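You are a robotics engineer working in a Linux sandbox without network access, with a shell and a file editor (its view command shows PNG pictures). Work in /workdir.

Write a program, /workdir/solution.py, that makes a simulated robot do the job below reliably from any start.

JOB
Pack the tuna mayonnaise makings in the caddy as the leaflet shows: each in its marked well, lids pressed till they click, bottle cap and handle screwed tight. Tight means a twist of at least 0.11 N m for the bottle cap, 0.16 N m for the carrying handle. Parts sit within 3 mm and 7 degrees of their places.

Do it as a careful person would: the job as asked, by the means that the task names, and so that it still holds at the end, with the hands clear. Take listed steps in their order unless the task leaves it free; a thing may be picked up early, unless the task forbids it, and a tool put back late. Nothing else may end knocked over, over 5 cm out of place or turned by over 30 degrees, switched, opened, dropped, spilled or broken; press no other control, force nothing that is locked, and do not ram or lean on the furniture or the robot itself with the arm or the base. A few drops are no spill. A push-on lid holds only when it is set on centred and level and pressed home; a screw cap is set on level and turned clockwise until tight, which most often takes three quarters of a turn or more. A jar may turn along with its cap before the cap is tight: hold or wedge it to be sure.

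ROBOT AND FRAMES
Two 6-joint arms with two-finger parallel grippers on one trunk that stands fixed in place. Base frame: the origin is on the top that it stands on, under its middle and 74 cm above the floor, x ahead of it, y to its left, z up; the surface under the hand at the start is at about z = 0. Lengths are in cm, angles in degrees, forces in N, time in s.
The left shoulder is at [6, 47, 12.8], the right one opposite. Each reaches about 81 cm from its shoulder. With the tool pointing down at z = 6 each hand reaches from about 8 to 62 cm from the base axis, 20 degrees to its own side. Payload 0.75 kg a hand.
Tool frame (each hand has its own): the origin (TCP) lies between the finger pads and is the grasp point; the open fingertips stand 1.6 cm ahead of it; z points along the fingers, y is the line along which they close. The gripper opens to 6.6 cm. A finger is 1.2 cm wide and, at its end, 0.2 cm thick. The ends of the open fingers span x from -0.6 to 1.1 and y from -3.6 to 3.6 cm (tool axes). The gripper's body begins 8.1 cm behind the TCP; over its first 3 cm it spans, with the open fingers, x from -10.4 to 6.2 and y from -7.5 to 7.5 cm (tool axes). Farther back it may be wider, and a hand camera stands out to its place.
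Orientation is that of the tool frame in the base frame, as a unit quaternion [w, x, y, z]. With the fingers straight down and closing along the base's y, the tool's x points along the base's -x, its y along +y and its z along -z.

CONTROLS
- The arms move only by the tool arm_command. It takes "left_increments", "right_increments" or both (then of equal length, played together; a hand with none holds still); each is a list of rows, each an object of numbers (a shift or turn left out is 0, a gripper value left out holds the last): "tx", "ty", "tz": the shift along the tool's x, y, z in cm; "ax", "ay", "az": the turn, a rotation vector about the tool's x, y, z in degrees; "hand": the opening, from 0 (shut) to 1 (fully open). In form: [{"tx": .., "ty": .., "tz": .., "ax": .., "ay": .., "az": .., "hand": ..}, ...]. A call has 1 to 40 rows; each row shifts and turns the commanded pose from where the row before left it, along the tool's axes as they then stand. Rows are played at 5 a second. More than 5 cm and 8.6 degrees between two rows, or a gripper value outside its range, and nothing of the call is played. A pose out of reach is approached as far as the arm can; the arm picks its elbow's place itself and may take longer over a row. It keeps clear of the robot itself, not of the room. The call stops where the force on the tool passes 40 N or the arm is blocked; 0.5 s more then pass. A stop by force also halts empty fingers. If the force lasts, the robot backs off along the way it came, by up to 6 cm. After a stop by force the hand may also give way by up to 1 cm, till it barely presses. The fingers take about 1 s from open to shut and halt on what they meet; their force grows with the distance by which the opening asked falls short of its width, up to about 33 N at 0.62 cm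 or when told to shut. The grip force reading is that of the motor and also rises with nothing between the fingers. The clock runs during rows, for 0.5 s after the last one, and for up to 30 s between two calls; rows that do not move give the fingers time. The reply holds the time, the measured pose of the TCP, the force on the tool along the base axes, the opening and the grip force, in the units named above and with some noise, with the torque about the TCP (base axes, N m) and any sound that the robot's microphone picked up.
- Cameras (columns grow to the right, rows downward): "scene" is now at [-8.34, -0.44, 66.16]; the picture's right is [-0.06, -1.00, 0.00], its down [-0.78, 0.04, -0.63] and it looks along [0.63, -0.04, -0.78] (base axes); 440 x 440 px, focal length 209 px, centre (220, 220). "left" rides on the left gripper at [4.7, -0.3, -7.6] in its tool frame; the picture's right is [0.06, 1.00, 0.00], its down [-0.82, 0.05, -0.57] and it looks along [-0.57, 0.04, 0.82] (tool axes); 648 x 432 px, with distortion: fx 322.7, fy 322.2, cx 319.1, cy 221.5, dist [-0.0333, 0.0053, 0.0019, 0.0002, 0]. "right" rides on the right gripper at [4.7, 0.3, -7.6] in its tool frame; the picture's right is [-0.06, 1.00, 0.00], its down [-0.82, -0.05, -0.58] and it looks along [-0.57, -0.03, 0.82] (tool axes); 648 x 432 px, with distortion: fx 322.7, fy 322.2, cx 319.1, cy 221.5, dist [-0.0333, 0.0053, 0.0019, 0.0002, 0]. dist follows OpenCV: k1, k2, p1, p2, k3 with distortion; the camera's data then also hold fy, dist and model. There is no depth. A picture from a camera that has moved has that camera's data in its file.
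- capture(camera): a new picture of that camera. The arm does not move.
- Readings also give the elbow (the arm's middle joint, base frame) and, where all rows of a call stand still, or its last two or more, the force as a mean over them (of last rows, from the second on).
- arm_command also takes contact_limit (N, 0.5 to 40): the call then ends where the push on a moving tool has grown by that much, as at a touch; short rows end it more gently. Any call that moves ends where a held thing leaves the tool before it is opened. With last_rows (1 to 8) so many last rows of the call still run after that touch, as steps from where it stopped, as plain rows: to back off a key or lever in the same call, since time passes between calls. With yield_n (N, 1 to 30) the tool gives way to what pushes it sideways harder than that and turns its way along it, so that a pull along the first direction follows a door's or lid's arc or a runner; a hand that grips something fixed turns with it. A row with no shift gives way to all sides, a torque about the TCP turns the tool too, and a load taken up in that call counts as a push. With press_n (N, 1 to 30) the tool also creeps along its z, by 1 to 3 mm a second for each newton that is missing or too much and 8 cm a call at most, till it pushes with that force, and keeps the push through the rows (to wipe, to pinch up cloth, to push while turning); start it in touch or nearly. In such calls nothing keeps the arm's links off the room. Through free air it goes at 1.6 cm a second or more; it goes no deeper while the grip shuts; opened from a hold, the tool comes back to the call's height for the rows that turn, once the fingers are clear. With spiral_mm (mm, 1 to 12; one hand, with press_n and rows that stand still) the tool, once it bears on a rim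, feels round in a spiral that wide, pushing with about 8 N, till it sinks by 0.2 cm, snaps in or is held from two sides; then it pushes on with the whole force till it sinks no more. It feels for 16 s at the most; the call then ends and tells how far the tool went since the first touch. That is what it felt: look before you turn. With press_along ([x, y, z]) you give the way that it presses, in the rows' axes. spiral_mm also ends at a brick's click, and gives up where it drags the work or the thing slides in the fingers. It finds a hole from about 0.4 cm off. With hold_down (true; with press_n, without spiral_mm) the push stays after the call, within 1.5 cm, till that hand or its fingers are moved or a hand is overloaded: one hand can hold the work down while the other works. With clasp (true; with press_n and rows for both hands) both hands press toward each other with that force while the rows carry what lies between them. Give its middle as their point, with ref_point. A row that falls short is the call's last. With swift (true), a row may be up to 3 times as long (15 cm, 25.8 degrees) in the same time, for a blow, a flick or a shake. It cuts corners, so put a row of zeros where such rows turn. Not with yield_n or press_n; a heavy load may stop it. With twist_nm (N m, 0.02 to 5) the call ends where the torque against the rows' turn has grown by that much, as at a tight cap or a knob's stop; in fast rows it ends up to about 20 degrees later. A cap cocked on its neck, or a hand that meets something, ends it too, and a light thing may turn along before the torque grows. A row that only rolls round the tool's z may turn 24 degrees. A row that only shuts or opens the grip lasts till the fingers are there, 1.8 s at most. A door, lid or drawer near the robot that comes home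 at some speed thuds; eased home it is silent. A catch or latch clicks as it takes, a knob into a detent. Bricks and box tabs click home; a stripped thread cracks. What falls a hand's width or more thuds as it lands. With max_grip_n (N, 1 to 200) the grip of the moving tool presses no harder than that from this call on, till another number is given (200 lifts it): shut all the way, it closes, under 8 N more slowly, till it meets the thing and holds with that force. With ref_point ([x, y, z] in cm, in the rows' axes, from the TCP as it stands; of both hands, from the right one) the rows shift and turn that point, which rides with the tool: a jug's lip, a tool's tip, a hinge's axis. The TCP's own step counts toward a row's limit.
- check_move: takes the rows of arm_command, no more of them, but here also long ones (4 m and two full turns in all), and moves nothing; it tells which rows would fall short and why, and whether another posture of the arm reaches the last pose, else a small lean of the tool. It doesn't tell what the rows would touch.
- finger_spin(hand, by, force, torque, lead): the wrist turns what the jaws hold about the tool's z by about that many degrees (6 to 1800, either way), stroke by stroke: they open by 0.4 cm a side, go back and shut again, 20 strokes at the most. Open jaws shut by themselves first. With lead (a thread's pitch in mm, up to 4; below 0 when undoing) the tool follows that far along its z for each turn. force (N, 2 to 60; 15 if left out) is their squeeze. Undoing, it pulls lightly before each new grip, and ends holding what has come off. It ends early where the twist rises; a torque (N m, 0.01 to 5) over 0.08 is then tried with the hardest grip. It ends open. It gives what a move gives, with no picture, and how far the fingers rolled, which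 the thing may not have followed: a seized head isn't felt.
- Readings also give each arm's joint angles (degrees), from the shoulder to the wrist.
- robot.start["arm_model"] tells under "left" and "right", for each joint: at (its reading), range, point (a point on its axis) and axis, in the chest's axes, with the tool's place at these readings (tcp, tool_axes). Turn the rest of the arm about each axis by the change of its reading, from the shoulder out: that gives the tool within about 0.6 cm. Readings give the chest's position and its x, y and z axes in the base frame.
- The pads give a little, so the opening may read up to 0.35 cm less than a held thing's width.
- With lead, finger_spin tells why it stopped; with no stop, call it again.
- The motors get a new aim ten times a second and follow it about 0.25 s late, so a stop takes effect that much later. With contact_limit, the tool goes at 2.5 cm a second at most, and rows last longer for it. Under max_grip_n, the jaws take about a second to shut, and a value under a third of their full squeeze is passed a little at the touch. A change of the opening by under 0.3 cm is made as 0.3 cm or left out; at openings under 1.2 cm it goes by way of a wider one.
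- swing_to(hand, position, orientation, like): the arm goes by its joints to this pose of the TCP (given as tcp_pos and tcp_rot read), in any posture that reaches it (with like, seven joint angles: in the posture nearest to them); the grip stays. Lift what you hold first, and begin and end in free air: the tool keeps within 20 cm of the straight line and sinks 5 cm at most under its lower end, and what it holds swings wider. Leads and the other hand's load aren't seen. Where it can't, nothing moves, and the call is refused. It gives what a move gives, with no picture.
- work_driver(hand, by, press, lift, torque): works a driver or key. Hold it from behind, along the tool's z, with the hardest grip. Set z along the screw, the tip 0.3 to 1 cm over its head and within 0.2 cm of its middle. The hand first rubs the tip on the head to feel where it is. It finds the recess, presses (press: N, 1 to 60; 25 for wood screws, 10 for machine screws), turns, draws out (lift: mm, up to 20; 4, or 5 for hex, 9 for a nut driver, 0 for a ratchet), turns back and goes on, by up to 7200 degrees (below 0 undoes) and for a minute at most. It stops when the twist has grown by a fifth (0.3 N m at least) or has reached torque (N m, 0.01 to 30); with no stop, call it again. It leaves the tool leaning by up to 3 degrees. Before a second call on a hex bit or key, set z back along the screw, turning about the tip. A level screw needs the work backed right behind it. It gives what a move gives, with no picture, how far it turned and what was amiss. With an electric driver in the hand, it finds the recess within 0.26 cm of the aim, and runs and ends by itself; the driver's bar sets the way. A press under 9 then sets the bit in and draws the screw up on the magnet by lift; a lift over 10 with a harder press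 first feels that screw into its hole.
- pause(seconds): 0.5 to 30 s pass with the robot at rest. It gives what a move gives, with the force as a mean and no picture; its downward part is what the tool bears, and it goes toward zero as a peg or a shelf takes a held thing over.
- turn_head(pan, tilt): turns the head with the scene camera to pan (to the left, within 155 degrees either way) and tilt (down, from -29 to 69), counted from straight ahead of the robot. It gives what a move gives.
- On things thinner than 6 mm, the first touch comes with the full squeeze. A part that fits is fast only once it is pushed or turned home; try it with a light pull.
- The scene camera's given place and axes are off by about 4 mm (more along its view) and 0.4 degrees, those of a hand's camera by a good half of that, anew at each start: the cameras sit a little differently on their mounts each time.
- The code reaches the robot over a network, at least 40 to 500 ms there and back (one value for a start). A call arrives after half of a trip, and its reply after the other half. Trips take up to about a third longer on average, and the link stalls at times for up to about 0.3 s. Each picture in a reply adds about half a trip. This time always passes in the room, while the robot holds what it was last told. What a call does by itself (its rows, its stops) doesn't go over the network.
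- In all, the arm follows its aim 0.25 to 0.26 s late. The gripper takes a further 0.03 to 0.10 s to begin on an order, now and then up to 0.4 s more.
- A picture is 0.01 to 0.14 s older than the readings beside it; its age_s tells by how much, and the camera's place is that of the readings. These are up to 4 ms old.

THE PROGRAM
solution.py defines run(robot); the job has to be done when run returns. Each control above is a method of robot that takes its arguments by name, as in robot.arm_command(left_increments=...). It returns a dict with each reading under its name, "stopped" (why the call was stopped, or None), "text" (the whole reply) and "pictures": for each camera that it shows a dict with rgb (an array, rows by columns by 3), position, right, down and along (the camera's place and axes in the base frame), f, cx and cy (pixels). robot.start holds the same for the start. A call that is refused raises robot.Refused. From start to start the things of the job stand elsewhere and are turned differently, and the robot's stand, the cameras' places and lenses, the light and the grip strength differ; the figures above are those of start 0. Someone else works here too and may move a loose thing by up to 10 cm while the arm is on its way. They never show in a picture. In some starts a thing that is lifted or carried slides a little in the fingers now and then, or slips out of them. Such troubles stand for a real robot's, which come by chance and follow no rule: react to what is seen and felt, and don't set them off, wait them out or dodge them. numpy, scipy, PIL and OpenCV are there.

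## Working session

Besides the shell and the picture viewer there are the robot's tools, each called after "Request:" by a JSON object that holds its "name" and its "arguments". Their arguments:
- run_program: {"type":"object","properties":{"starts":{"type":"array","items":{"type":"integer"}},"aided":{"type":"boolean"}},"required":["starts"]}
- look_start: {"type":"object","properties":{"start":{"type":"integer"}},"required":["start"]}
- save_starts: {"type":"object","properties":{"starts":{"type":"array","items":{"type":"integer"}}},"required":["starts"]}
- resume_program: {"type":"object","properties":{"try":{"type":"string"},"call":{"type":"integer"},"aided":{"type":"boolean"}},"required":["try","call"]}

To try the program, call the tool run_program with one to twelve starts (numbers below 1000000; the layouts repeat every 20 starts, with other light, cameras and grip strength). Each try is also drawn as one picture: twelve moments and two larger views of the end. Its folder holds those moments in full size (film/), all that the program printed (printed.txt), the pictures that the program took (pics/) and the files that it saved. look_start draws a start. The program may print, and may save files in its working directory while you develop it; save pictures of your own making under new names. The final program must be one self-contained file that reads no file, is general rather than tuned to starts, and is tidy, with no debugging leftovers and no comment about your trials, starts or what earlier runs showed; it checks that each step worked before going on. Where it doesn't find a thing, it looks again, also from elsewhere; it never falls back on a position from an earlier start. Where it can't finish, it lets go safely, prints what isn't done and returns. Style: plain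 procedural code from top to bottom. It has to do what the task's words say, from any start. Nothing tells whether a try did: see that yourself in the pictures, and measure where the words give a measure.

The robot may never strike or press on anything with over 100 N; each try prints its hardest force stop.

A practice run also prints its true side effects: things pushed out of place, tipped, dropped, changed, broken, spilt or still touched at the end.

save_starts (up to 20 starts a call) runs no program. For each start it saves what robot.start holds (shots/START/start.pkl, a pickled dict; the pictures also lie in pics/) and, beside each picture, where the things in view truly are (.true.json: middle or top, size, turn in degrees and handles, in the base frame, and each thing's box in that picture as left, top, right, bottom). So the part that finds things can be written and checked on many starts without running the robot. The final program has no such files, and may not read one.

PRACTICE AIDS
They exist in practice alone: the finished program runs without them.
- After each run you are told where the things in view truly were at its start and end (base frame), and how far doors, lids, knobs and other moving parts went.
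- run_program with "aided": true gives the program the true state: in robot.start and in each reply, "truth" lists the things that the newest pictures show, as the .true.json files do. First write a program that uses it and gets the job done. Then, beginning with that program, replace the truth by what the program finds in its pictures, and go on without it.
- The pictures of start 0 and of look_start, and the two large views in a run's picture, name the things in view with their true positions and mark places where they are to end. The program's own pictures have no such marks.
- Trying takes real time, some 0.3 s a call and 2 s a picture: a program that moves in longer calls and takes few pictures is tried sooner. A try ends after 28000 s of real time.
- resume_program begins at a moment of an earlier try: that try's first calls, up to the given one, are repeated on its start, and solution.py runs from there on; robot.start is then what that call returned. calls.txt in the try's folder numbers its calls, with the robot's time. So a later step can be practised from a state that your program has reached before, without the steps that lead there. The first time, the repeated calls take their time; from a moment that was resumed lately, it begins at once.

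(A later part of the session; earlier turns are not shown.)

```bash
cd /workdir && ls && wc -l src/*.py
```

```text
an1.py
an10.py
an11.py
an12.py
an13.py
an14.py
an2.py
an3.py
an4.py
an5.py
an6.py
an7.py
an8.py
an9.py
build.sh
cal9.pkl
d1.py
d2.py
d3.py
dev
ed.py
ev1.pkl
ev1.py
ev2.py
ev3.py
ev4.py
ev5.py
ev6.py
ev7.py
f1.txt
f2.txt
fit1.pkl
fit5.pkl
fit9.pkl
kin.py
lib.py
log.txt
mont.py
off.py
pics
plot.py
rep.py
res.pkl
runs
shapefit.py
shots
sight.pkl
slides.py
solution.py
src
start0
v
vis.py
z1.py
z2.py
zoom.py
  101 src/10_head.py
   91 src/20_geometry.py
  118 src/30_motion.py
   71 src/40_pictures.py
  116 src/45_world.py
  125 src/50_edges.py
   92 src/52_parts.py
   82 src/55_travel.py
   93 src/60_calibrate.py
  153 src/65_seek.py
   79 src/70_plan.py
   95 src/72_look.py
  186 src/75_handle.py
  198 src/80_fitting.py
   81 src/90_run.py
 1681 total
```

```bash
cd /workdir && cat src/10_head.py src/20_geometry.py src/30_motion.py
```

```text
"""Packs the tuna mayonnaise caddy in the order of its leaflet.

The hands first calibrate themselves on the caddy's wells. Every part is then found in the hand
cameras' pictures, measured again in the grip, set in its place and checked there.
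Lengths are in cm and angles in degrees. A pose is a 4 x 4 matrix; a part's frame has its origin
in the middle of its foot and its z along its axis.
"""
import cv2
import numpy as np
from scipy import ndimage
from scipy.optimize import least_squares
from scipy.spatial.transform import Rotation

# The robot.
SIDE = {'left': -1.0, 'right': 1.0}
UPPER_ARM = np.array([6.0, 0.0, 30.0])
FOREARM = 30.0
WRIST_TO_TCP = 20.0
JOINT_LOW = np.array([-120.0, -85.0, 20.0, -100.0, -100.0, -166.0])
JOINT_HIGH = np.array([120.0, 66.0, 160.0, 100.0, 121.0, 166.0])
ELBOW_OUT = 6.5
HAND_OUT = 58.0
DEAD_BAND = np.array([0.17, 0.45, 0.27, 0.15, 0.08, 0.2])
FULL_OPENING = 6.6
PAD_X = 0.25
TIP_Z = 1.65
PINCH = np.array([PAD_X, 0.0, 1.2])
# Cuts through a finger: z, x from, x to, and y from, y to, counted from the gripping face.
FINGER = np.array([[TIP_Z, -0.3, 0.85, 0.0, 0.2], [0.0, -0.9, 1.3, 0.1, 0.95],
                   [-3.0, -2.0, 1.95, 0.3, 2.2], [-4.2, -2.4, 2.7, 0.4, 3.5],
                   [-6.5, -2.7, 2.8, 0.5, 3.6]])
# Boxes round the gripper's body: its rail, the camera, the bracket and the wrist (x from, x to,
# half width, z from, z to).
BODY = [(-3.4, 3.4, 7.5, -11.5, -7.8), (3.4, 6.2, 1.4, -10.0, -6.6), (-10.4, -3.4, 2.8, -14.0, -7.8),
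        (-4.0, 4.0, 3.8, -24.0, -11.5)]

# The caddy, in a frame in the middle of its top, and the board that it stands on.
CADDY_TOP = 4.2
CADDY_HALF = np.array([9.75, 13.0])
WELLS = {'mayonnaise': (5.95, 0.0), 'olive': (5.95, 8.5), 'cucumber': (-4.25, -8.5),
         'tuna': (-4.25, 0.0), 'tomato': (-4.25, 8.5)}
WELL_RING = 3.15
WELL_DEPTH = 1.8
BOTTLE_WELL = (5.95, -8.5)
BOTTLE_WELL_HALF = 2.5
STUD = (0.85, -4.25)
STUD_HEIGHT = 1.4
BOARD_TOP = 1.2
BOARD_MIDDLE = (4.25, 0.0)
BOARD_HALF = np.array([15.0, 40.0])
PEG = (15.45, -7.0)
PEG_TOP = 2.8
STAGE = [(-17.0, y) for y in (3, -4, 10, -11, 17)]  # places on the table in front of the board
LEAFLET_FOOT = 21.0
LEAFLET_LEAN = 35.0
LEAFLET = (3.0, 21.5, 0.0, 0.0, 33.0)

# The parts as stacks of solids: half widths in x and y, corner radius, bottom and top.
SHAPES = {'pot': [(2.37, 2.37, 2.37, 0.16, 4.73)],
          'lid': [(2.8, 2.8, 2.8, 0.0, 1.13)],
          'cap': [(1.48, 1.48, 1.48, 0.15, 1.61)],
          'bottle': [(2.07, 2.07, 0.44, 0.35, 6.06), (1.5, 1.5, 1.5, 6.06, 7.0), (0.95, 0.95, 0.95, 7.0, 8.52)],
          'handle': [(0.85, 0.85, 0.85, 0.14, 1.7), (0.83, 0.83, 0.83, 1.7, 9.8),
                     (1.2, 1.2, 1.2, 9.8, 10.7), (1.56, 1.56, 1.56, 10.7, 12.86)]}
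GRIP_HEIGHT = {'pot': 3.5, 'lid': 0.7, 'cap': 0.95, 'bottle': 4.6, 'handle': 11.6}
SIDE_GRIP_HEIGHTS = {'pot': (1.2,), 'bottle': (2.2, 1.4), 'handle': (7.0, 8.3, 5.5, 4.0)}
HEIGHT = {'pot': 4.8, 'lid': 1.2, 'cap': 1.7, 'bottle': 8.5, 'handle': 13.0}
LYING = {'pot': (2.4, 90.0), 'bottle': (2.1, 90.0), 'handle': (1.27, 86.0)}  # middle's height and tilt
SQUEEZE = 30
POT_MOUTH = 2.18
LID_WINDOW = 1.9
LID_SEAT = 4.1
# For what is screwed on: its foot's height when set on and when tight, its pitch, and the twist to reach.
THREADS = {'cap': (7.8, 7.2, 0.3, 0.14), 'handle': (0.7, 0.2, 0.125, 0.19)}
SHOULDER = 1.78
LEMON = (3.48, 1.24, 0.93)  # its height on the bottle, half width and half height

# Colours as log(red / green) and log(blue / green).
WOOD = np.array([0.2, -0.33])
WELL_TINTS = {'olive': (0.55, 0.8), 'mayonnaise': (-0.8, 0.65), 'tomato': (1.1, 0.0),
              'tuna': (0.18, -1.2), 'cucumber': (-0.85, -0.65)}
TINTS = {'olive': (0.5, 0.7), 'mayonnaise': (-0.45, 0.6), 'tomato': (1.15, -0.15), 'tuna': (0.23, -1.6),
         'cucumber': (-0.55, -0.7), 'cap': (-0.55, -0.48), 'bottle': (0.1, -1.1), 'handle': (0.33, -0.27)}
# What gives a part away from afar: the mark's height, a blur, two radii between which the colour
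# steps, and the least size of that step.
MARKS = {'pot': (2.4, 1.6, 0.0, 5.5, 0.08), 'cap': (1.0, 0.5, 0.0, 2.8, 0.2), 'bottle': (3.5, 0.3, 0.0, 2.0, 0.15),
         'lid': (1.2, 0.2, 2.35, 1.1, 0.15), 'handle': (1.6, 0.4, 0.5, 2.6, 0.2)}

# Where the left hand looks for parts, the right one likewise on its side: place, yaw and lean.
SURVEY = [((-16, 14), 0, 5), ((-2, 28), 0, 5), ((10, 28), 0, 5), ((22, 28), 0, 5), ((16, 9), -75, 10), ((17, -1), -55, 22)]
SECOND_LOOKS = [((0, 3), -50, 12), ((14, 18), -20, 5), ((3, 19), -70, 5), ((15, 36), -60, 5), ((-6, 38), 40, 5),
                ((26, 33), 30, 10), ((15, 4), 0, 15), ((-16, 2), -60, 5), ((-16, 28), 0, 5), ((8, 46), 30, 10)]
CONVINCING = 0.55

STATE = {}
ARMS = {}
THINGS = {}


class Setback(Exception):
    """A step did not work out; the caller may look again and retry."""
# ---------------------------------------------------------------- poses and kinematics

def shift(x=0.0, y=0.0, z=0.0):
    pose = np.eye(4)
    pose[:3, 3] = x, y, z
    return pose


def turn(axis, angle):
    i, j = {'x': (1, 2), 'y': (2, 0), 'z': (0, 1)}[axis]
    pose = np.eye(4)
    pose[i, i] = pose[j, j] = np.cos(np.radians(angle))
    pose[j, i] = np.sin(np.radians(angle))
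    pose[i, j] = -pose[j, i]
    return pose


def motion(step):
    """The pose made of a shift and a rotation vector."""
    pose = shift(*step[:3])
    pose[:3, :3] = cv2.Rodrigues(np.radians(np.asarray(step[3:], float)))[0]
    return pose


def step_of(pose):
    return np.r_[pose[:3, 3], Rotation.from_matrix(pose[:3, :3]).as_rotvec(degrees=True)]


def inv(pose):
    return np.linalg.inv(pose)


def apply(pose, points):
    return np.asarray(points, float) @ pose[:3, :3].T + pose[:3, 3]


def unit(vectors):
    return vectors / np.maximum(np.linalg.norm(vectors, axis=-1, keepdims=True), 1e-9)


def wrap(angle, period=360.0):
    return (angle + period / 2) % period - period / 2


def heading(vector):
    return np.degrees(np.arctan2(vector[1], vector[0]))


def tilt(pose):
    return np.degrees(np.arccos(np.clip(pose[2, 2], -1, 1)))


def pointing_down(yaw, lean=0.0):
    """Tool axes with the camera facing along yaw and the fingers leaning that way."""
    return turn('z', yaw) @ turn('y', 180 - lean)


def forward(hand, q):
    side = SIDE[hand]
    return (shift(*ARMS[hand]['shoulder']) @ turn('z', side * q[0]) @ turn('y', q[1])
            @ shift(*UPPER_ARM) @ turn('y', q[2]) @ shift(z=FOREARM) @ turn('z', side * q[3])
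            @ turn('y', q[4]) @ turn('z', side * q[5]) @ shift(z=WRIST_TO_TCP))


def inverse(hand, pose):
    """Joint angles for a tool pose, elbow up and forearm unflipped; a straight arm if too far."""
    wrist = pose[:3, 3] - WRIST_TO_TCP * pose[:3, 2] - ARMS[hand]['shoulder']
    upper, span = np.linalg.norm(UPPER_ARM), np.linalg.norm(wrist)
    crook = heading(UPPER_ARM[::-2])
    slope = heading((wrist[2], np.hypot(wrist[0], wrist[1])))
    near, far = np.degrees(np.arccos(np.clip(
        [(upper ** 2 + span ** 2 - FOREARM ** 2) / (2 * upper * span),
         (FOREARM ** 2 + span ** 2 - upper ** 2) / (2 * FOREARM * span)], -1, 1)))
    rest = (turn('z', heading(wrist)) @ turn('y', slope + far)).T[:3, :3] @ pose[:3, :3]
    roll, pitch, spin = heading(rest[:2, 2]), tilt(rest), heading((-rest[2, 0], rest[2, 1]))
    if abs(roll) > 90:
        roll, pitch, spin = wrap(roll + 180), -pitch, wrap(spin + 180)
    side = SIDE[hand]
    return np.array([side * heading(wrist), slope - near - crook, near + far + crook,
                     side * roll, pitch, side * spin])


def elbow_room(hand, q):
    """How much farther the elbow may swing out to its side."""
    return ELBOW_OUT + SIDE[hand] * (turn('z', SIDE[hand] * q[0]) @ turn('y', q[1]) @ shift(*UPPER_ARM))[1, 3]


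def joint_room(hand, pose):
    """Degrees by which the tightest joint stays inside its range, the elbow kept from swinging out."""
    q = inverse(hand, pose) - ARMS[hand]['offsets']
    return min((q - JOINT_LOW).min(), (JOINT_HIGH - q).min(), 2 * elbow_room(hand, q))
# ---------------------------------------------------------------- moving the arms

def call(control, **arguments):
    """Uses a control of the robot and keeps its readings."""
    try:
        reply = getattr(STATE['robot'], control)(**arguments)
    except STATE['robot'].Refused as refusal:
        raise Setback(f'{control} was refused: {refusal}')
    if 'left_tcp_pos' in reply:
        STATE['reading'] = reply
    STATE['sounds'] += [line for line in reply['text'].split('\n') if line.startswith('heard')]
    return reply


def other(hand):
    return 'left' if hand == 'right' else 'right'


def read_pose(hand):
    """The tool's pose as the motors report it."""
    w, x, y, z = STATE['reading'][hand + '_tcp_rot']
    pose = shift(*STATE['reading'][hand + '_tcp_pos'])
    pose[:3, :3] = Rotation.from_quat([x, y, z, w]).as_matrix()
    return pose


def read_joints(hand):
    return np.delete(np.array(STATE['reading'][hand + '_joint angles'], float), 2)


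def corrected(hand, q, pose, offsets):
    """Where something on the hand truly is that the motors report at this pose."""
    return forward(hand, q + offsets) @ inv(forward(hand, q)) @ pose


def tool_pose(hand):
    return corrected(hand, read_joints(hand), read_pose(hand), ARMS[hand]['offsets'])


def opening(hand):
    return STATE['reading'][hand + '_gripper_width']


def line(hand, start, end, stride=3.0):
    """Poses along a straight way; the tool spins the way round that its wrist allows."""
    change = SIDE[hand] * (inverse(hand, end) - inverse(hand, start))
    spin = change[0] - change[5]
    rest = step_of(inv(turn('z', spin) @ start) @ end)[3:]
    if np.linalg.norm(step_of(inv(start) @ end)[3:]) < np.linalg.norm(rest) and abs(spin) < 90:
        spin, rest = 0.0, step_of(inv(start) @ end)[3:]
    way = end[:3, 3] - start[:3, 3]
    count = int(max(np.linalg.norm(way) / stride, (abs(spin) + np.linalg.norm(rest)) / 7.0)) + 1
    poses = []
    for part in np.arange(1, count + 1) / count:
        pose = turn('z', spin * part) @ start @ motion(np.r_[0, 0, 0, rest * part])
        pose[:3, 3] = start[:3, 3] + way * part
        poses.append(pose)
    return poses


def follow(hand, poses):
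    """Moves the tool through true poses. Each joint is led by its friction's dead band."""
    arm = ARMS[hand]
    for first in range(0, len(poses), 40):
        q = inverse(hand, tool_pose(hand)) - arm['offsets']
        lead, rows = arm['lead'], []
        aim = forward(hand, q + lead)
        for pose in poses[first:first + 40]:
            goal = inverse(hand, pose) - arm['offsets']
            share = np.minimum(np.abs(goal - q) / 0.15, 1.0) ** 2
            lead = lead + share * (np.sign(goal - q) * DEAD_BAND - lead)
            q, last, aim = goal, aim, forward(hand, goal + lead)
            rows.append(dict(zip(('tx', 'ty', 'tz', 'ax', 'ay', 'az'), step_of(inv(last) @ aim).tolist())))
        reply = call('arm_command', **{hand + '_increments': rows})
        reached = inverse(hand, tool_pose(hand)) - arm['offsets']
        arm['lead'] = np.clip(q + lead - reached, -DEAD_BAND, DEAD_BAND) * (not reply['stopped'])
        if reply['stopped']:
            raise Setback(f'the {hand} hand was {reply["stopped"]}')


def move(hand, pose, stride=3.0):
    follow(hand, line(hand, tool_pose(hand), pose, stride))


def settle(hand, pose, within=0.1, point=(PAD_X, 0.0, 1.0), tries=12):
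    """Nudges the tool until the given point on it is where it should be; its height matters least."""
    for attempt in range(tries):
        now = tool_pose(hand)
        miss = apply(now, point) - apply(pose, point)
        slack = np.clip(miss[2], -within, 2 * within)
        left = max(np.hypot(miss[0], miss[1]), 0.6 * abs(miss[2] - slack),
                   0.06 * np.linalg.norm(step_of(inv(now) @ pose)[3:]))
        if left <= within * (1 + 0.08 * attempt):
            return
        move(hand, shift(z=slack) @ pose)


def set_opening(hand, width):
    """Opens or shuts the empty fingers and waits for them."""
    call('arm_command', **{hand + '_increments': [{'hand': float(np.clip(width / FULL_OPENING, 0, 1))}] * 3})


def squeeze(hand, force):
    call('arm_command', **{hand + '_increments': [{'hand': 0.0}] * 6}, max_grip_n=force)


def press(hand, force, rows=8, **options):
    """Pushes straight down with this force."""
    down = (-tool_pose(hand)[2, :3]).tolist()
    call('arm_command', **{hand + '_increments': [{}] * rows}, press_n=force, press_along=down, **options)


def roll(hand, angle, step, pitch=0.0, **options):
    """Turns the wrist, clockwise from above, and follows a thread; tells how far, and if it was stopped."""
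    count, before = int(abs(angle) / step) + 1, read_joints(hand)[5]
    row = {'az': angle / count, 'tz': pitch * angle / 360 / count}
    reply = call('arm_command', **{hand + '_increments': [row] * count}, **options)
    return SIDE[hand] * (read_joints(hand)[5] - before), bool(reply['stopped'])
```

```bash
cd /workdir && cat src/40_pictures.py src/45_world.py src/50_edges.py src/52_parts.py
```

```text
# ---------------------------------------------------------------- pictures

def make_view(picture, hand=None):
    """A picture with what the searches need: colour features, a mask and the camera's pose."""
    reported = shift(*picture['position'])
    axes = np.array([picture['right'], picture['down'], picture['along']], float).T
    reported[:3, :3] = Rotation.from_matrix(axes).as_matrix()
    image = cv2.GaussianBlur(picture['rgb'].astype(np.float32), (0, 0), 0.6)
    logs = np.log(image + 8)
    view = {'hand': hand, 'image': image, 'reported': reported, 'camera': reported,
            'colour': np.dstack([logs.mean(2), logs[..., 0] - logs[..., 1], logs[..., 2] - logs[..., 1]]),
            'focal': np.array([picture['f'], picture.get('fy', picture['f'])], float),
            'centre': np.array([picture['cx'], picture['cy']], float) - 0.5,
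            'lens': np.array(picture.get('dist', np.zeros(5)), float),
            'free': np.ones(image.shape[:2], np.float32)}
    if hand:
        view.update(joints=read_joints(hand), on_tool=inv(read_pose(hand)) @ reported, opening=opening(hand))
        place_camera(view)
    return view


def place_camera(view):
    """Puts the view's camera where the calibration says, and masks the fingers."""
    arm = ARMS[view['hand']]
    view['camera'] = corrected(view['hand'], view['joints'], view['reported'], arm['offsets']) @ motion(arm['mount'])
    view['tool'] = view['camera'] @ inv(view['on_tool'] @ motion(arm['mount']))
    hidden = np.zeros(view['free'].shape, np.uint8)
    for side in (-1, 1):
        cuts = [[(x, side * (view['opening'] / 2 + y), z) for x in (x0, x1) for y in (y0, y1)]
                for z, x0, x1, y0, y1 in FINGER]
        for near, far in zip(cuts, cuts[1:]):
            corners = project(view, apply(view['tool'], near + far))
            cv2.fillConvexPoly(hidden, cv2.convexHull(np.round(corners).astype(np.int32)), 1)
    view['free'] = 1 - cv2.dilate(hidden, np.ones((7, 7), np.uint8)).astype(np.float32)


def photograph(camera):
    picture = call('capture', camera=camera)['pictures'][camera]
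    return make_view(picture, camera if camera in SIDE else None)


def project(view, points):
    """Pixels of points in the base frame."""
    local = (np.asarray(points, float) - view['camera'][:3, 3]) @ view['camera'][:3, :3]
    depth = np.maximum(local[..., 2], 0.2)
    x, y = local[..., 0] / depth, local[..., 1] / depth
    k1, k2, p1, p2, k3 = view['lens']
    r2 = np.minimum(x * x + y * y, 3.0)
    gain = 1 + r2 * (k1 + r2 * (k2 + r2 * k3))
    bent = np.stack([x * gain + 2 * p1 * x * y + p2 * (r2 + 2 * x * x),
                     y * gain + p1 * (r2 + 2 * y * y) + 2 * p2 * x * y], -1)
    return np.clip(bent * view['focal'] + view['centre'], -5000, 5000)


def on_level(view, pixels, z):
    """The points at height z that these pixels show."""
    matrix = np.diag(np.r_[view['focal'], 1.0])
    matrix[:2, 2] = view['centre']
    flat = cv2.undistortPoints(np.asarray(pixels, float).reshape(-1, 1, 2), matrix, view['lens']).reshape(-1, 2)
    rays = np.c_[flat, np.ones(len(flat))] @ view['camera'][:3, :3].T
    eye = view['camera'][:3, 3]
    return eye + rays * ((z - eye[2]) / np.minimum(rays[:, 2], -1e-3))[:, None]


def sample(layer, pixels):
    """Values of a picture layer at pixels of any shape; zero outside the picture."""
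    flat = np.asarray(pixels, np.float32).reshape(-1, 2)
    padded = np.zeros(((len(flat) // 1000 + 1) * 1000, 2), np.float32)
    padded[:len(flat)] = flat
    values = cv2.remap(layer, padded.reshape(-1, 1000, 2), None, cv2.INTER_LINEAR)
    return values.reshape(len(padded), -1)[:len(flat)].reshape(np.shape(pixels)[:-1] + layer.shape[2:])
# ---------------------------------------------------------------- what stands where

def solids(without=(), moved=(None, None)):
    """All known solids but the named ones, with one part moved: their names, frames and sizes."""
    caddy, table = STATE['caddy'], STATE['table']
    listed = [('table', table, (200, 200, 0, -10, 0)),
              ('board', table @ shift(*BOARD_MIDDLE), (*BOARD_HALF, 0, -1, BOARD_TOP)),
              ('caddy', caddy, (*CADDY_HALF, 0.3, -CADDY_TOP, 0)),
              ('stud', caddy @ shift(*STUD), (0.6, 0.6, 0.6, -1, STUD_HEIGHT)),
              ('peg', table @ shift(*PEG), (0.35, 0.35, 0.35, 0, PEG_TOP)),
              ('leaflet', table @ shift(LEAFLET_FOOT) @ turn('y', LEAFLET_LEAN) @ shift(3), LEAFLET),
              ('mast', np.eye(4), (3.0, 3.0, 3.0, 0, 70)), ('mast', np.eye(4), (6.0, 6.0, 6.0, 0, 2))]
    for name, thing in THINGS.items():
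        pose = moved[1] if name == moved[0] else pose_of(name)
        listed += [(name, pose, solid) for solid in SHAPES[thing['kind']] if pose is not None]
    for hand in SIDE:
        tool = tool_pose(hand)
        listed += [('wall', shift(y=SIDE[hand] * (HAND_OUT + 20)), (200, 20, 0, 0, 200))]
        listed += [(hand, tool @ shift((x0 + x1) / 2), ((x1 - x0) / 2, half, 0, z0, z1)) for x0, x1, half, z0, z1 in BODY]
        listed += [(hand, tool @ shift(PAD_X, side * (opening(hand) / 2 + half)), (wide, half, 0, z0, z1))
                   for side in (-1, 1) for wide, half, z0, z1 in ((1.0, 0.45, -0.5, TIP_Z), (2.3, 1.3, -7.8, -0.5))]
    names, frames, sizes = zip(*(solid for solid in listed if solid[0] not in without))
    return np.array(names), inv(np.array(frames)).astype(np.float32), np.array(sizes, np.float32)


def holder(name):
    return next((hand for hand, arm in ARMS.items() if arm['held'] == name), None)


def pose_of(name):
    """Where a part is; None if that is not known."""
    hand, thing = holder(name), THINGS[name]
    if hand:
        return tool_pose(hand) @ ARMS[hand]['grip']
    return STATE['caddy'] @ thing['pose'] if thing['packed'] else thing['pose']


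def set_pose(name, pose, packed=False):
    """Notes where a part rests; what is packed goes along with the caddy."""
    THINGS[name].update(pose=inv(STATE['caddy']) @ pose if packed else pose, packed=packed)


def middle_of(kind, pose):
    return apply(pose, (0, 0, HEIGHT[kind] / 2))


def lying_pose(kind, place, direction):
    """The pose of a part that lies on its side at this place."""
    height, slope = LYING[kind]
    return shift(*place) @ shift(z=height) @ turn('z', direction) @ turn('y', slope) @ shift(z=-HEIGHT[kind] / 2)


def distances(points, world):
    """How far each point is outside each solid: an array of solids by points."""
    _, frames, sizes = world
    x, y, z = (frames[:, :3, :3] @ np.asarray(points, np.float32).T + frames[:, :3, 3:]).transpose(1, 0, 2)
    half_x, half_y, corner, low, high = sizes.T[:, :, None]

    def joined(a, b):
        return np.hypot(np.maximum(a, 0), np.maximum(b, 0)) + np.minimum(np.maximum(a, b), 0)

    return joined(joined(np.abs(x) - half_x + corner, np.abs(y) - half_y + corner) - corner,
                  np.maximum(low - z, z - high))


def in_sight_of(view, points, moved=(None, None)):
    """Which of these points no solid hides from the view's camera."""
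    rays = view['camera'][:3, 3] - points
    steps = np.r_[0.3, 0.6, np.arange(1.0, 14.0, 0.7)]
    along = points[:, None] + unit(rays)[:, None] * steps[:, None]
    world = solids(('table', 'board', 'leaflet', 'wall', 'mast', 'left', 'right'), moved)
    depth = distances(along.reshape(-1, 3), world).min(0).reshape(len(points), len(steps))
    central = -unit(rays) @ view['camera'][:3, 2] > 0.55
    return central & (depth > np.interp(steps, (0.3, 2.0, 4.0), (-0.1, -0.05, 0.15))).all(1)


def perimeter(solid, spacing):
    """Points round a solid's cross-section, and their outward normals."""
    half_x, half_y, corner = solid[:3]
    points, normals = [], []
    for quarter, signs in enumerate(np.array([[1, 1], [-1, 1], [-1, -1], [1, -1]])):
        middle = signs * (half_x - corner, half_y - corner)
        count = max(3, int(corner * np.pi / 2 / spacing))
        angles = (quarter + (np.arange(count) + 0.5) / count) * np.pi / 2
        normals += list(np.c_[np.cos(angles), np.sin(angles)])
        points += list(middle + corner * np.array(normals[-count:]))
        ahead = np.round([-np.sin(quarter * np.pi / 2), np.cos(quarter * np.pi / 2)])
        onward = np.array([-ahead[1], ahead[0]])
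        for length in np.arange(spacing / 2, -2 * middle @ onward, spacing):
            points.append(middle + corner * ahead + length * onward)
            normals.append(ahead)
    return np.pad(points, ((0, 0), (0, 1))), np.pad(normals, ((0, 0), (0, 1)))


def skin(kind):
    """Points on a part's surface."""
    return np.vstack([perimeter(solid, 1.2)[0] + (0, 0, z) for solid in SHAPES[kind]
                      for z in np.linspace(solid[3], solid[4], 2 + int((solid[4] - solid[3]) / 1.6))])


def hand_points(width):
    """Points on the gripper at this opening."""
    points = []
    for z in (TIP_Z, 1.1, 0.5, 0.0, -0.8, -1.6, -2.4, -3.3, -4.2, -5.4, -6.5):
        x0, x1, y0, y1 = (np.interp(-z, -FINGER[:, 0], column) for column in FINGER[:, 1:].T)
        points += [(x, side * (width / 2 + y), z) for side in (-1, 1) for y in (y0, y1)
                   for x in np.linspace(x0, x1, 3)]
    for x0, x1, half, z0, z1 in BODY:
        xs, ys, zs = (np.linspace(a, b, 2 + int((b - a) / 2.3)) for a, b in ((x0, x1), (-half, half), (z0, z1)))
        points += [(x, y, z) for x in xs for y in ys for z in zs if x in (x0, x1) or abs(y) == half or z == z1]
    return np.array(points)


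def room(points, world):
    """The least distance from these points to any solid."""
    return float(distances(points.reshape(-1, 3), world).min())
# ---------------------------------------------------------------- fitting outlines to pictures
# An outline is an array with a row for each edge point: its place, the edge's direction, the
# direction to the edge's outer side, and the weights of brightness and the two colour features
# that make the inner side score higher than the outer (all zero: any change of colour will do).

ANY = (0.0, 0.0, 0.0)
BRIGHT = (1.5, 0.0, 0.0)


def edge_rows(points, along, outward, contrast):
    return np.hstack([np.broadcast_to(np.asarray(part, float), np.shape(points))
                      for part in (points, along, outward, contrast)])


def circle(radius, z, contrast, middle=(0.0, 0.0), count=48):
    angles = np.linspace(0, 2 * np.pi, count, endpoint=False)
    radial = np.c_[np.cos(angles), np.sin(angles), np.zeros(count)]
    return edge_rows(np.r_[middle, z] + radius * radial, np.cross([0, 0, 1], radial), radial, contrast)


def segment(start, end, outward, contrast, spacing=0.35):
    start, end = np.asarray(start, float), np.asarray(end, float)
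    count = max(2, int(np.linalg.norm(end - start) / spacing))
    points = start + ((np.arange(count) + 0.5) / count)[:, None] * (end - start)
    return edge_rows(points, unit(end - start), outward, contrast)


def rectangle(half, z, contrast, middle=(0.0, 0.0), spacing=0.35):
    sides = []
    for outward in np.array([[1, 0, 0], [0, 1, 0], [-1, 0, 0], [0, -1, 0]]):
        mid = np.r_[middle, z] + outward * np.r_[half, 0]
        run_on = 0.88 * np.cross([0, 0, 1], outward) * np.r_[half, 0]
        sides.append(segment(mid - run_on, mid + run_on, outward, contrast, spacing))
    return np.vstack(sides)


def tint_contrast(tint, ground=0.0):
    difference = np.asarray(tint) - ground
    return np.r_[0.0, difference / (difference @ difference)]


def edge_pixels(view, pose, outline):
    """Pixels of the outline's points, and the unit normals to their outer side."""
    pixels = project(view, apply(pose, outline[:, :3]))
    along = project(view, apply(pose, outline[:, :3] + 0.01 * outline[:, 3:6])) - pixels
    outward = project(view, apply(pose, outline[:, :3] + 0.01 * outline[:, 6:9])) - pixels
    normals = unit(np.c_[along[:, 1], -along[:, 0]])
    return pixels, normals * np.where((normals * outward).sum(1) < 0, -1, 1)[:, None]


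def step_strength(steps, contrast):
    """How well changes of the colour features, inner less outer, answer to the expected ones."""
    unsigned = np.linalg.norm(steps * [1.5, 2.5, 2.5], axis=-1)
    return np.where(np.abs(contrast).sum(-1) > 0, (steps * contrast).sum(-1), unsigned)


def trace(view, pose, outline, reach):
    """Seeks each point's edge across the outline: its pixel and normal, if found and if in sight."""
    pixels, normals = edge_pixels(view, pose, outline)
    across = np.arange(-reach - 3, reach + 3.01, 0.5)
    track = pixels[:, None] + across[:, None] * normals[:, None]
    free = ndimage.binary_erosion(sample(view['free'], track) > 0.99, np.ones((1, 9)))
    slope = -2 * ndimage.gaussian_filter1d(sample(view['colour'], track), 2, axis=1, order=1, mode='nearest')
    strength = step_strength(slope, outline[:, None, 9:]) * free
    best = (np.minimum(strength, 0.3) * (1 - 0.6 * (across / (reach + 3)) ** 2) + 0.05 * strength).argmax(1)
    rows = np.arange(len(outline))
    change = np.linalg.norm(ndimage.gaussian_filter1d(sample(view['image'], track), 1.5, axis=1, order=1,
                                                      mode='nearest'), axis=2)
    near = np.clip(best[:, None] + np.arange(-3, 4), 1, len(across) - 2)
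    peak = near[rows, change[rows[:, None], near].argmax(1)]
    before, top, after = (change[rows, peak + k] for k in (-1, 0, 1))
    found = (strength[rows, best] > 0.035) & (top >= before) & (top >= after)
    place = across[peak] + 0.25 * np.clip((before - after) / np.minimum(before - 2 * top + after, -1e-6), -2, 2)
    return pixels + place[:, None] * normals, normals, found, free[:, len(across) // 2]


def fit(views, pose, outline_for, spread, reaches=(8, 4, 3), about=None):
    """Moves a pose until its outline lies on the pictures' edges.

    spread tells how far the pose may be off along and about its own axes, or those of the frame
    about. The result holds the pose, the count and share of the visible points that agree, and
    the covariance of the move."""
    about = pose if about is None else about
    inside = inv(about) @ pose
    spread = np.maximum(np.asarray(spread, float), 1e-3)
    step, agree, visible, covariance = np.zeros(6), 0, 0, np.diag(spread ** 2)
    for reach in reaches:
        marks, visible, now = [], 0, about @ motion(step) @ inside
        for view in views:
            outline = outline_for(view, now)
            if len(outline):
                pixels, normals, found, in_sight = trace(view, now, outline, reach)
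                found &= in_sight
                marks.append((view, outline[found, :3], pixels[found], normals[found]))
                visible += in_sight.sum()

        def misses(trial):
            moved = about @ motion(trial) @ inside
            return np.concatenate([np.zeros(0)] + [((project(seen, apply(moved, points)) - at) * across).sum(1)
                                                   for seen, points, at, across in marks])

        for _ in range(5):
            miss = misses(step)
            slopes = np.array([misses(step + nudge) - miss for nudge in 1e-3 * np.eye(6)]).T / 1e-3
            weights = 1 / (1 + (miss / (0.22 * reach)) ** 2) ** 1.5 / 2.0
            covariance = inv(slopes.T @ (slopes * weights[:, None]) + np.diag(spread ** -2.0))
            step = step - covariance @ (slopes.T @ (weights * miss) + step / spread ** 2)
        agree = int((np.abs(misses(step)) < 1.2).sum())
    return {'pose': about @ motion(step) @ inside, 'agree': agree, 'share': agree / max(visible, 1),
            'covariance': covariance}


def scan(view, pose, outline, shifts, gap=3.0):
    """Scores the outline at the pose moved by each of these shifts in the base frame."""
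    _, normals = edge_pixels(view, pose, outline)
    pixels = project(view, apply(pose, outline[:, :3]) + shifts[:, None])
    inner, outer = pixels - gap * normals, pixels + gap * normals
    free = (sample(view['free'], inner) > 0.99) & (sample(view['free'], outer) > 0.99)
    strength = step_strength(sample(view['colour'], inner) - sample(view['colour'], outer), outline[:, 9:])
    return (np.clip(strength, -0.7, 0.7) * free).mean(1) / 0.7


def level_shifts(reach, spacing):
    steps = np.arange(-reach, reach + 1e-6, spacing)
    return np.array([(x, y, 0.0) for x in steps for y in steps])
# ---------------------------------------------------------------- the parts' outlines

def solid_outline(solid, eye, rim, crease=None, ends=(True, True), spacing=0.3):
    """The silhouette of a solid seen from the eye, and the crease round the end that faces it."""
    low, high = solid[3:]
    points, normals = perimeter(solid, spacing)
    facing = ((eye - points) * normals).sum(1) > 0
    up = np.array([0.0, 0.0, 1.0])
    rows = []
    for z, outward, seen, wanted in ((low, -up, eye[2] < low, ends[0]), (high, up, eye[2] > high, ends[1])):
        along = np.cross(up, normals)
        if wanted:
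            rows.append(edge_rows(points + z * up, along, normals + outward, rim)[facing != seen])
        if wanted and seen and crease is not None:
            rows.append(edge_rows(points + z * up, along, normals - outward, crease)[facing])
    points, normals = perimeter(solid, 0.05)
    facing = ((eye - points) * normals).sum(1) > 0
    for k in np.flatnonzero(facing != np.roll(facing, 1)):
        rows.append(segment(points[k] + low * up, points[k] + high * up, normals[k], rim, spacing))
    return np.vstack([np.zeros((0, 12))] + rows)


def lemon_outline(eye):
    """The lemons on the faces of the bottle that are turned to the eye."""
    angles = np.linspace(0, 2 * np.pi, 28, endpoint=False)
    angles = angles[np.abs(np.sin(angles)) > 0.3]
    cos, sin, zero = np.cos(angles), np.sin(angles), 0 * angles
    middle = np.array([SHAPES['bottle'][0][0], 0.0, LEMON[0]])
    face = edge_rows(middle + np.c_[zero, LEMON[1] * cos, LEMON[2] * sin], np.c_[zero, -LEMON[1] * sin, LEMON[2] * cos],
                     np.c_[zero, cos, sin], tint_contrast(TINTS['bottle']))
    rows = [np.zeros((0, 12))]
    for quarter in (turn('z', angle)[:3, :3] for angle in range(0, 360, 90)):
        if unit(eye - quarter @ middle) @ quarter[:, 0] > 0.2:
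            rows.append(np.hstack([face[:, k:k + 3] @ quarter.T for k in (0, 3, 6)] + [face[:, 9:]]))
    return np.vstack(rows)


def part_outline(name, eye):
    """The edges that a part shows to an eye at this place in the part's frame."""
    kind = THINGS[name]['kind']
    shape = SHAPES[kind]
    coloured = tint_contrast(TINTS[name]) if name in TINTS else ANY
    if kind == 'pot':
        mouth = circle(POT_MOUTH, shape[0][4], ANY, count=44)
        mouth = mouth[(mouth[:, 6:9] @ unit(eye * (1, 1, 0)) > -0.3) & (eye[2] > shape[0][4])]
        return np.vstack([solid_outline(shape[0], eye, coloured), mouth])
    if kind == 'lid':
        window = circle(LID_WINDOW, shape[0][4] * (eye[2] > 0), np.negative(BRIGHT), count=36)
        return np.vstack([solid_outline(shape[0], eye, ANY, BRIGHT), window])
    if kind == 'cap':
        return solid_outline(shape[0], eye, coloured, spacing=0.2)
    if kind == 'bottle':
        shoulder = circle(SHOULDER, shape[0][4] + 0.05, np.negative(BRIGHT), count=32)
        shoulder = shoulder[(shoulder[:, 6:9] @ unit(eye * (1, 1, 0)) > -0.3) & (unit(eye - shoulder[:, :3])[:, 2] > 0.5)]
        return np.vstack([solid_outline(shape[0], eye, ANY), lemon_outline(eye), shoulder,
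                          solid_outline(shape[2], eye, ANY, ANY, ends=(False, True), spacing=0.2)])
    points, normals = perimeter(shape[0], 0.15)
    collar = edge_rows(points + (0, 0, shape[0][4]), np.cross((0, 0, 1), normals), (0, 0, -1), coloured)
    return np.vstack([solid_outline(shape[0], eye, ANY, ends=(True, False), spacing=0.2),
                      collar[(unit(eye - collar[:, :3]) * normals).sum(1) > 0.3],
                      solid_outline(shape[1], eye, coloured, ends=(False, False)),
                      solid_outline(shape[3], eye, coloured, ends=(False, True), spacing=0.2)])


def visible_outline(view, name, pose):
    """The part's edges that nothing hides, less those that have a well of their own colour behind them."""
    outline = part_outline(name, apply(inv(pose), view['camera'][:3, 3]))
    points = apply(pose, outline[:, :3])
    keep = in_sight_of(view, points, (name, pose))
    if name in WELLS:
        behind = apply(inv(STATE['caddy']), on_level(view, project(view, points), CADDY_TOP))
        keep &= (np.linalg.norm(behind[:, :2] - WELLS[name], axis=1) > WELL_RING + 0.25) | ~outline[:, 9:].any(1)
    return outline[keep]


def fit_part(name, views, pose, spread, reaches=(8, 4, 3), about=None):
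    return fit(views, pose, lambda view, trial: visible_outline(view, name, trial), spread, reaches, about)


def confirm(name, view, pose, rivals, spread, about):
    """Fits the part where it should be, unless the picture speaks clearly for one of the rival poses."""
    result = fit_part(name, [view], pose, 0.3 * np.array(spread), (5, 3, 3), about)

    def merit(trial):
        moved, turned = np.linalg.norm(step_of(inv(about) @ trial['pose'] @ inv(pose) @ about).reshape(2, 3), axis=1)
        doubt = (trial is not result) * (2 + result['agree'] * (0.05 + 0.25 * moved + 0.02 * turned))
        return trial['agree'] * (1.5 - 0.5 / max(trial['share'], 0.05)) - doubt

    trials = [fit_part(name, [view], start, spread, (14, 8, 4, 3), about)
              for start in [pose] + rivals if result['share'] < 0.85]
    STATE['last'] = max([result] + trials, key=merit)
    return max([result] + trials, key=merit)
```

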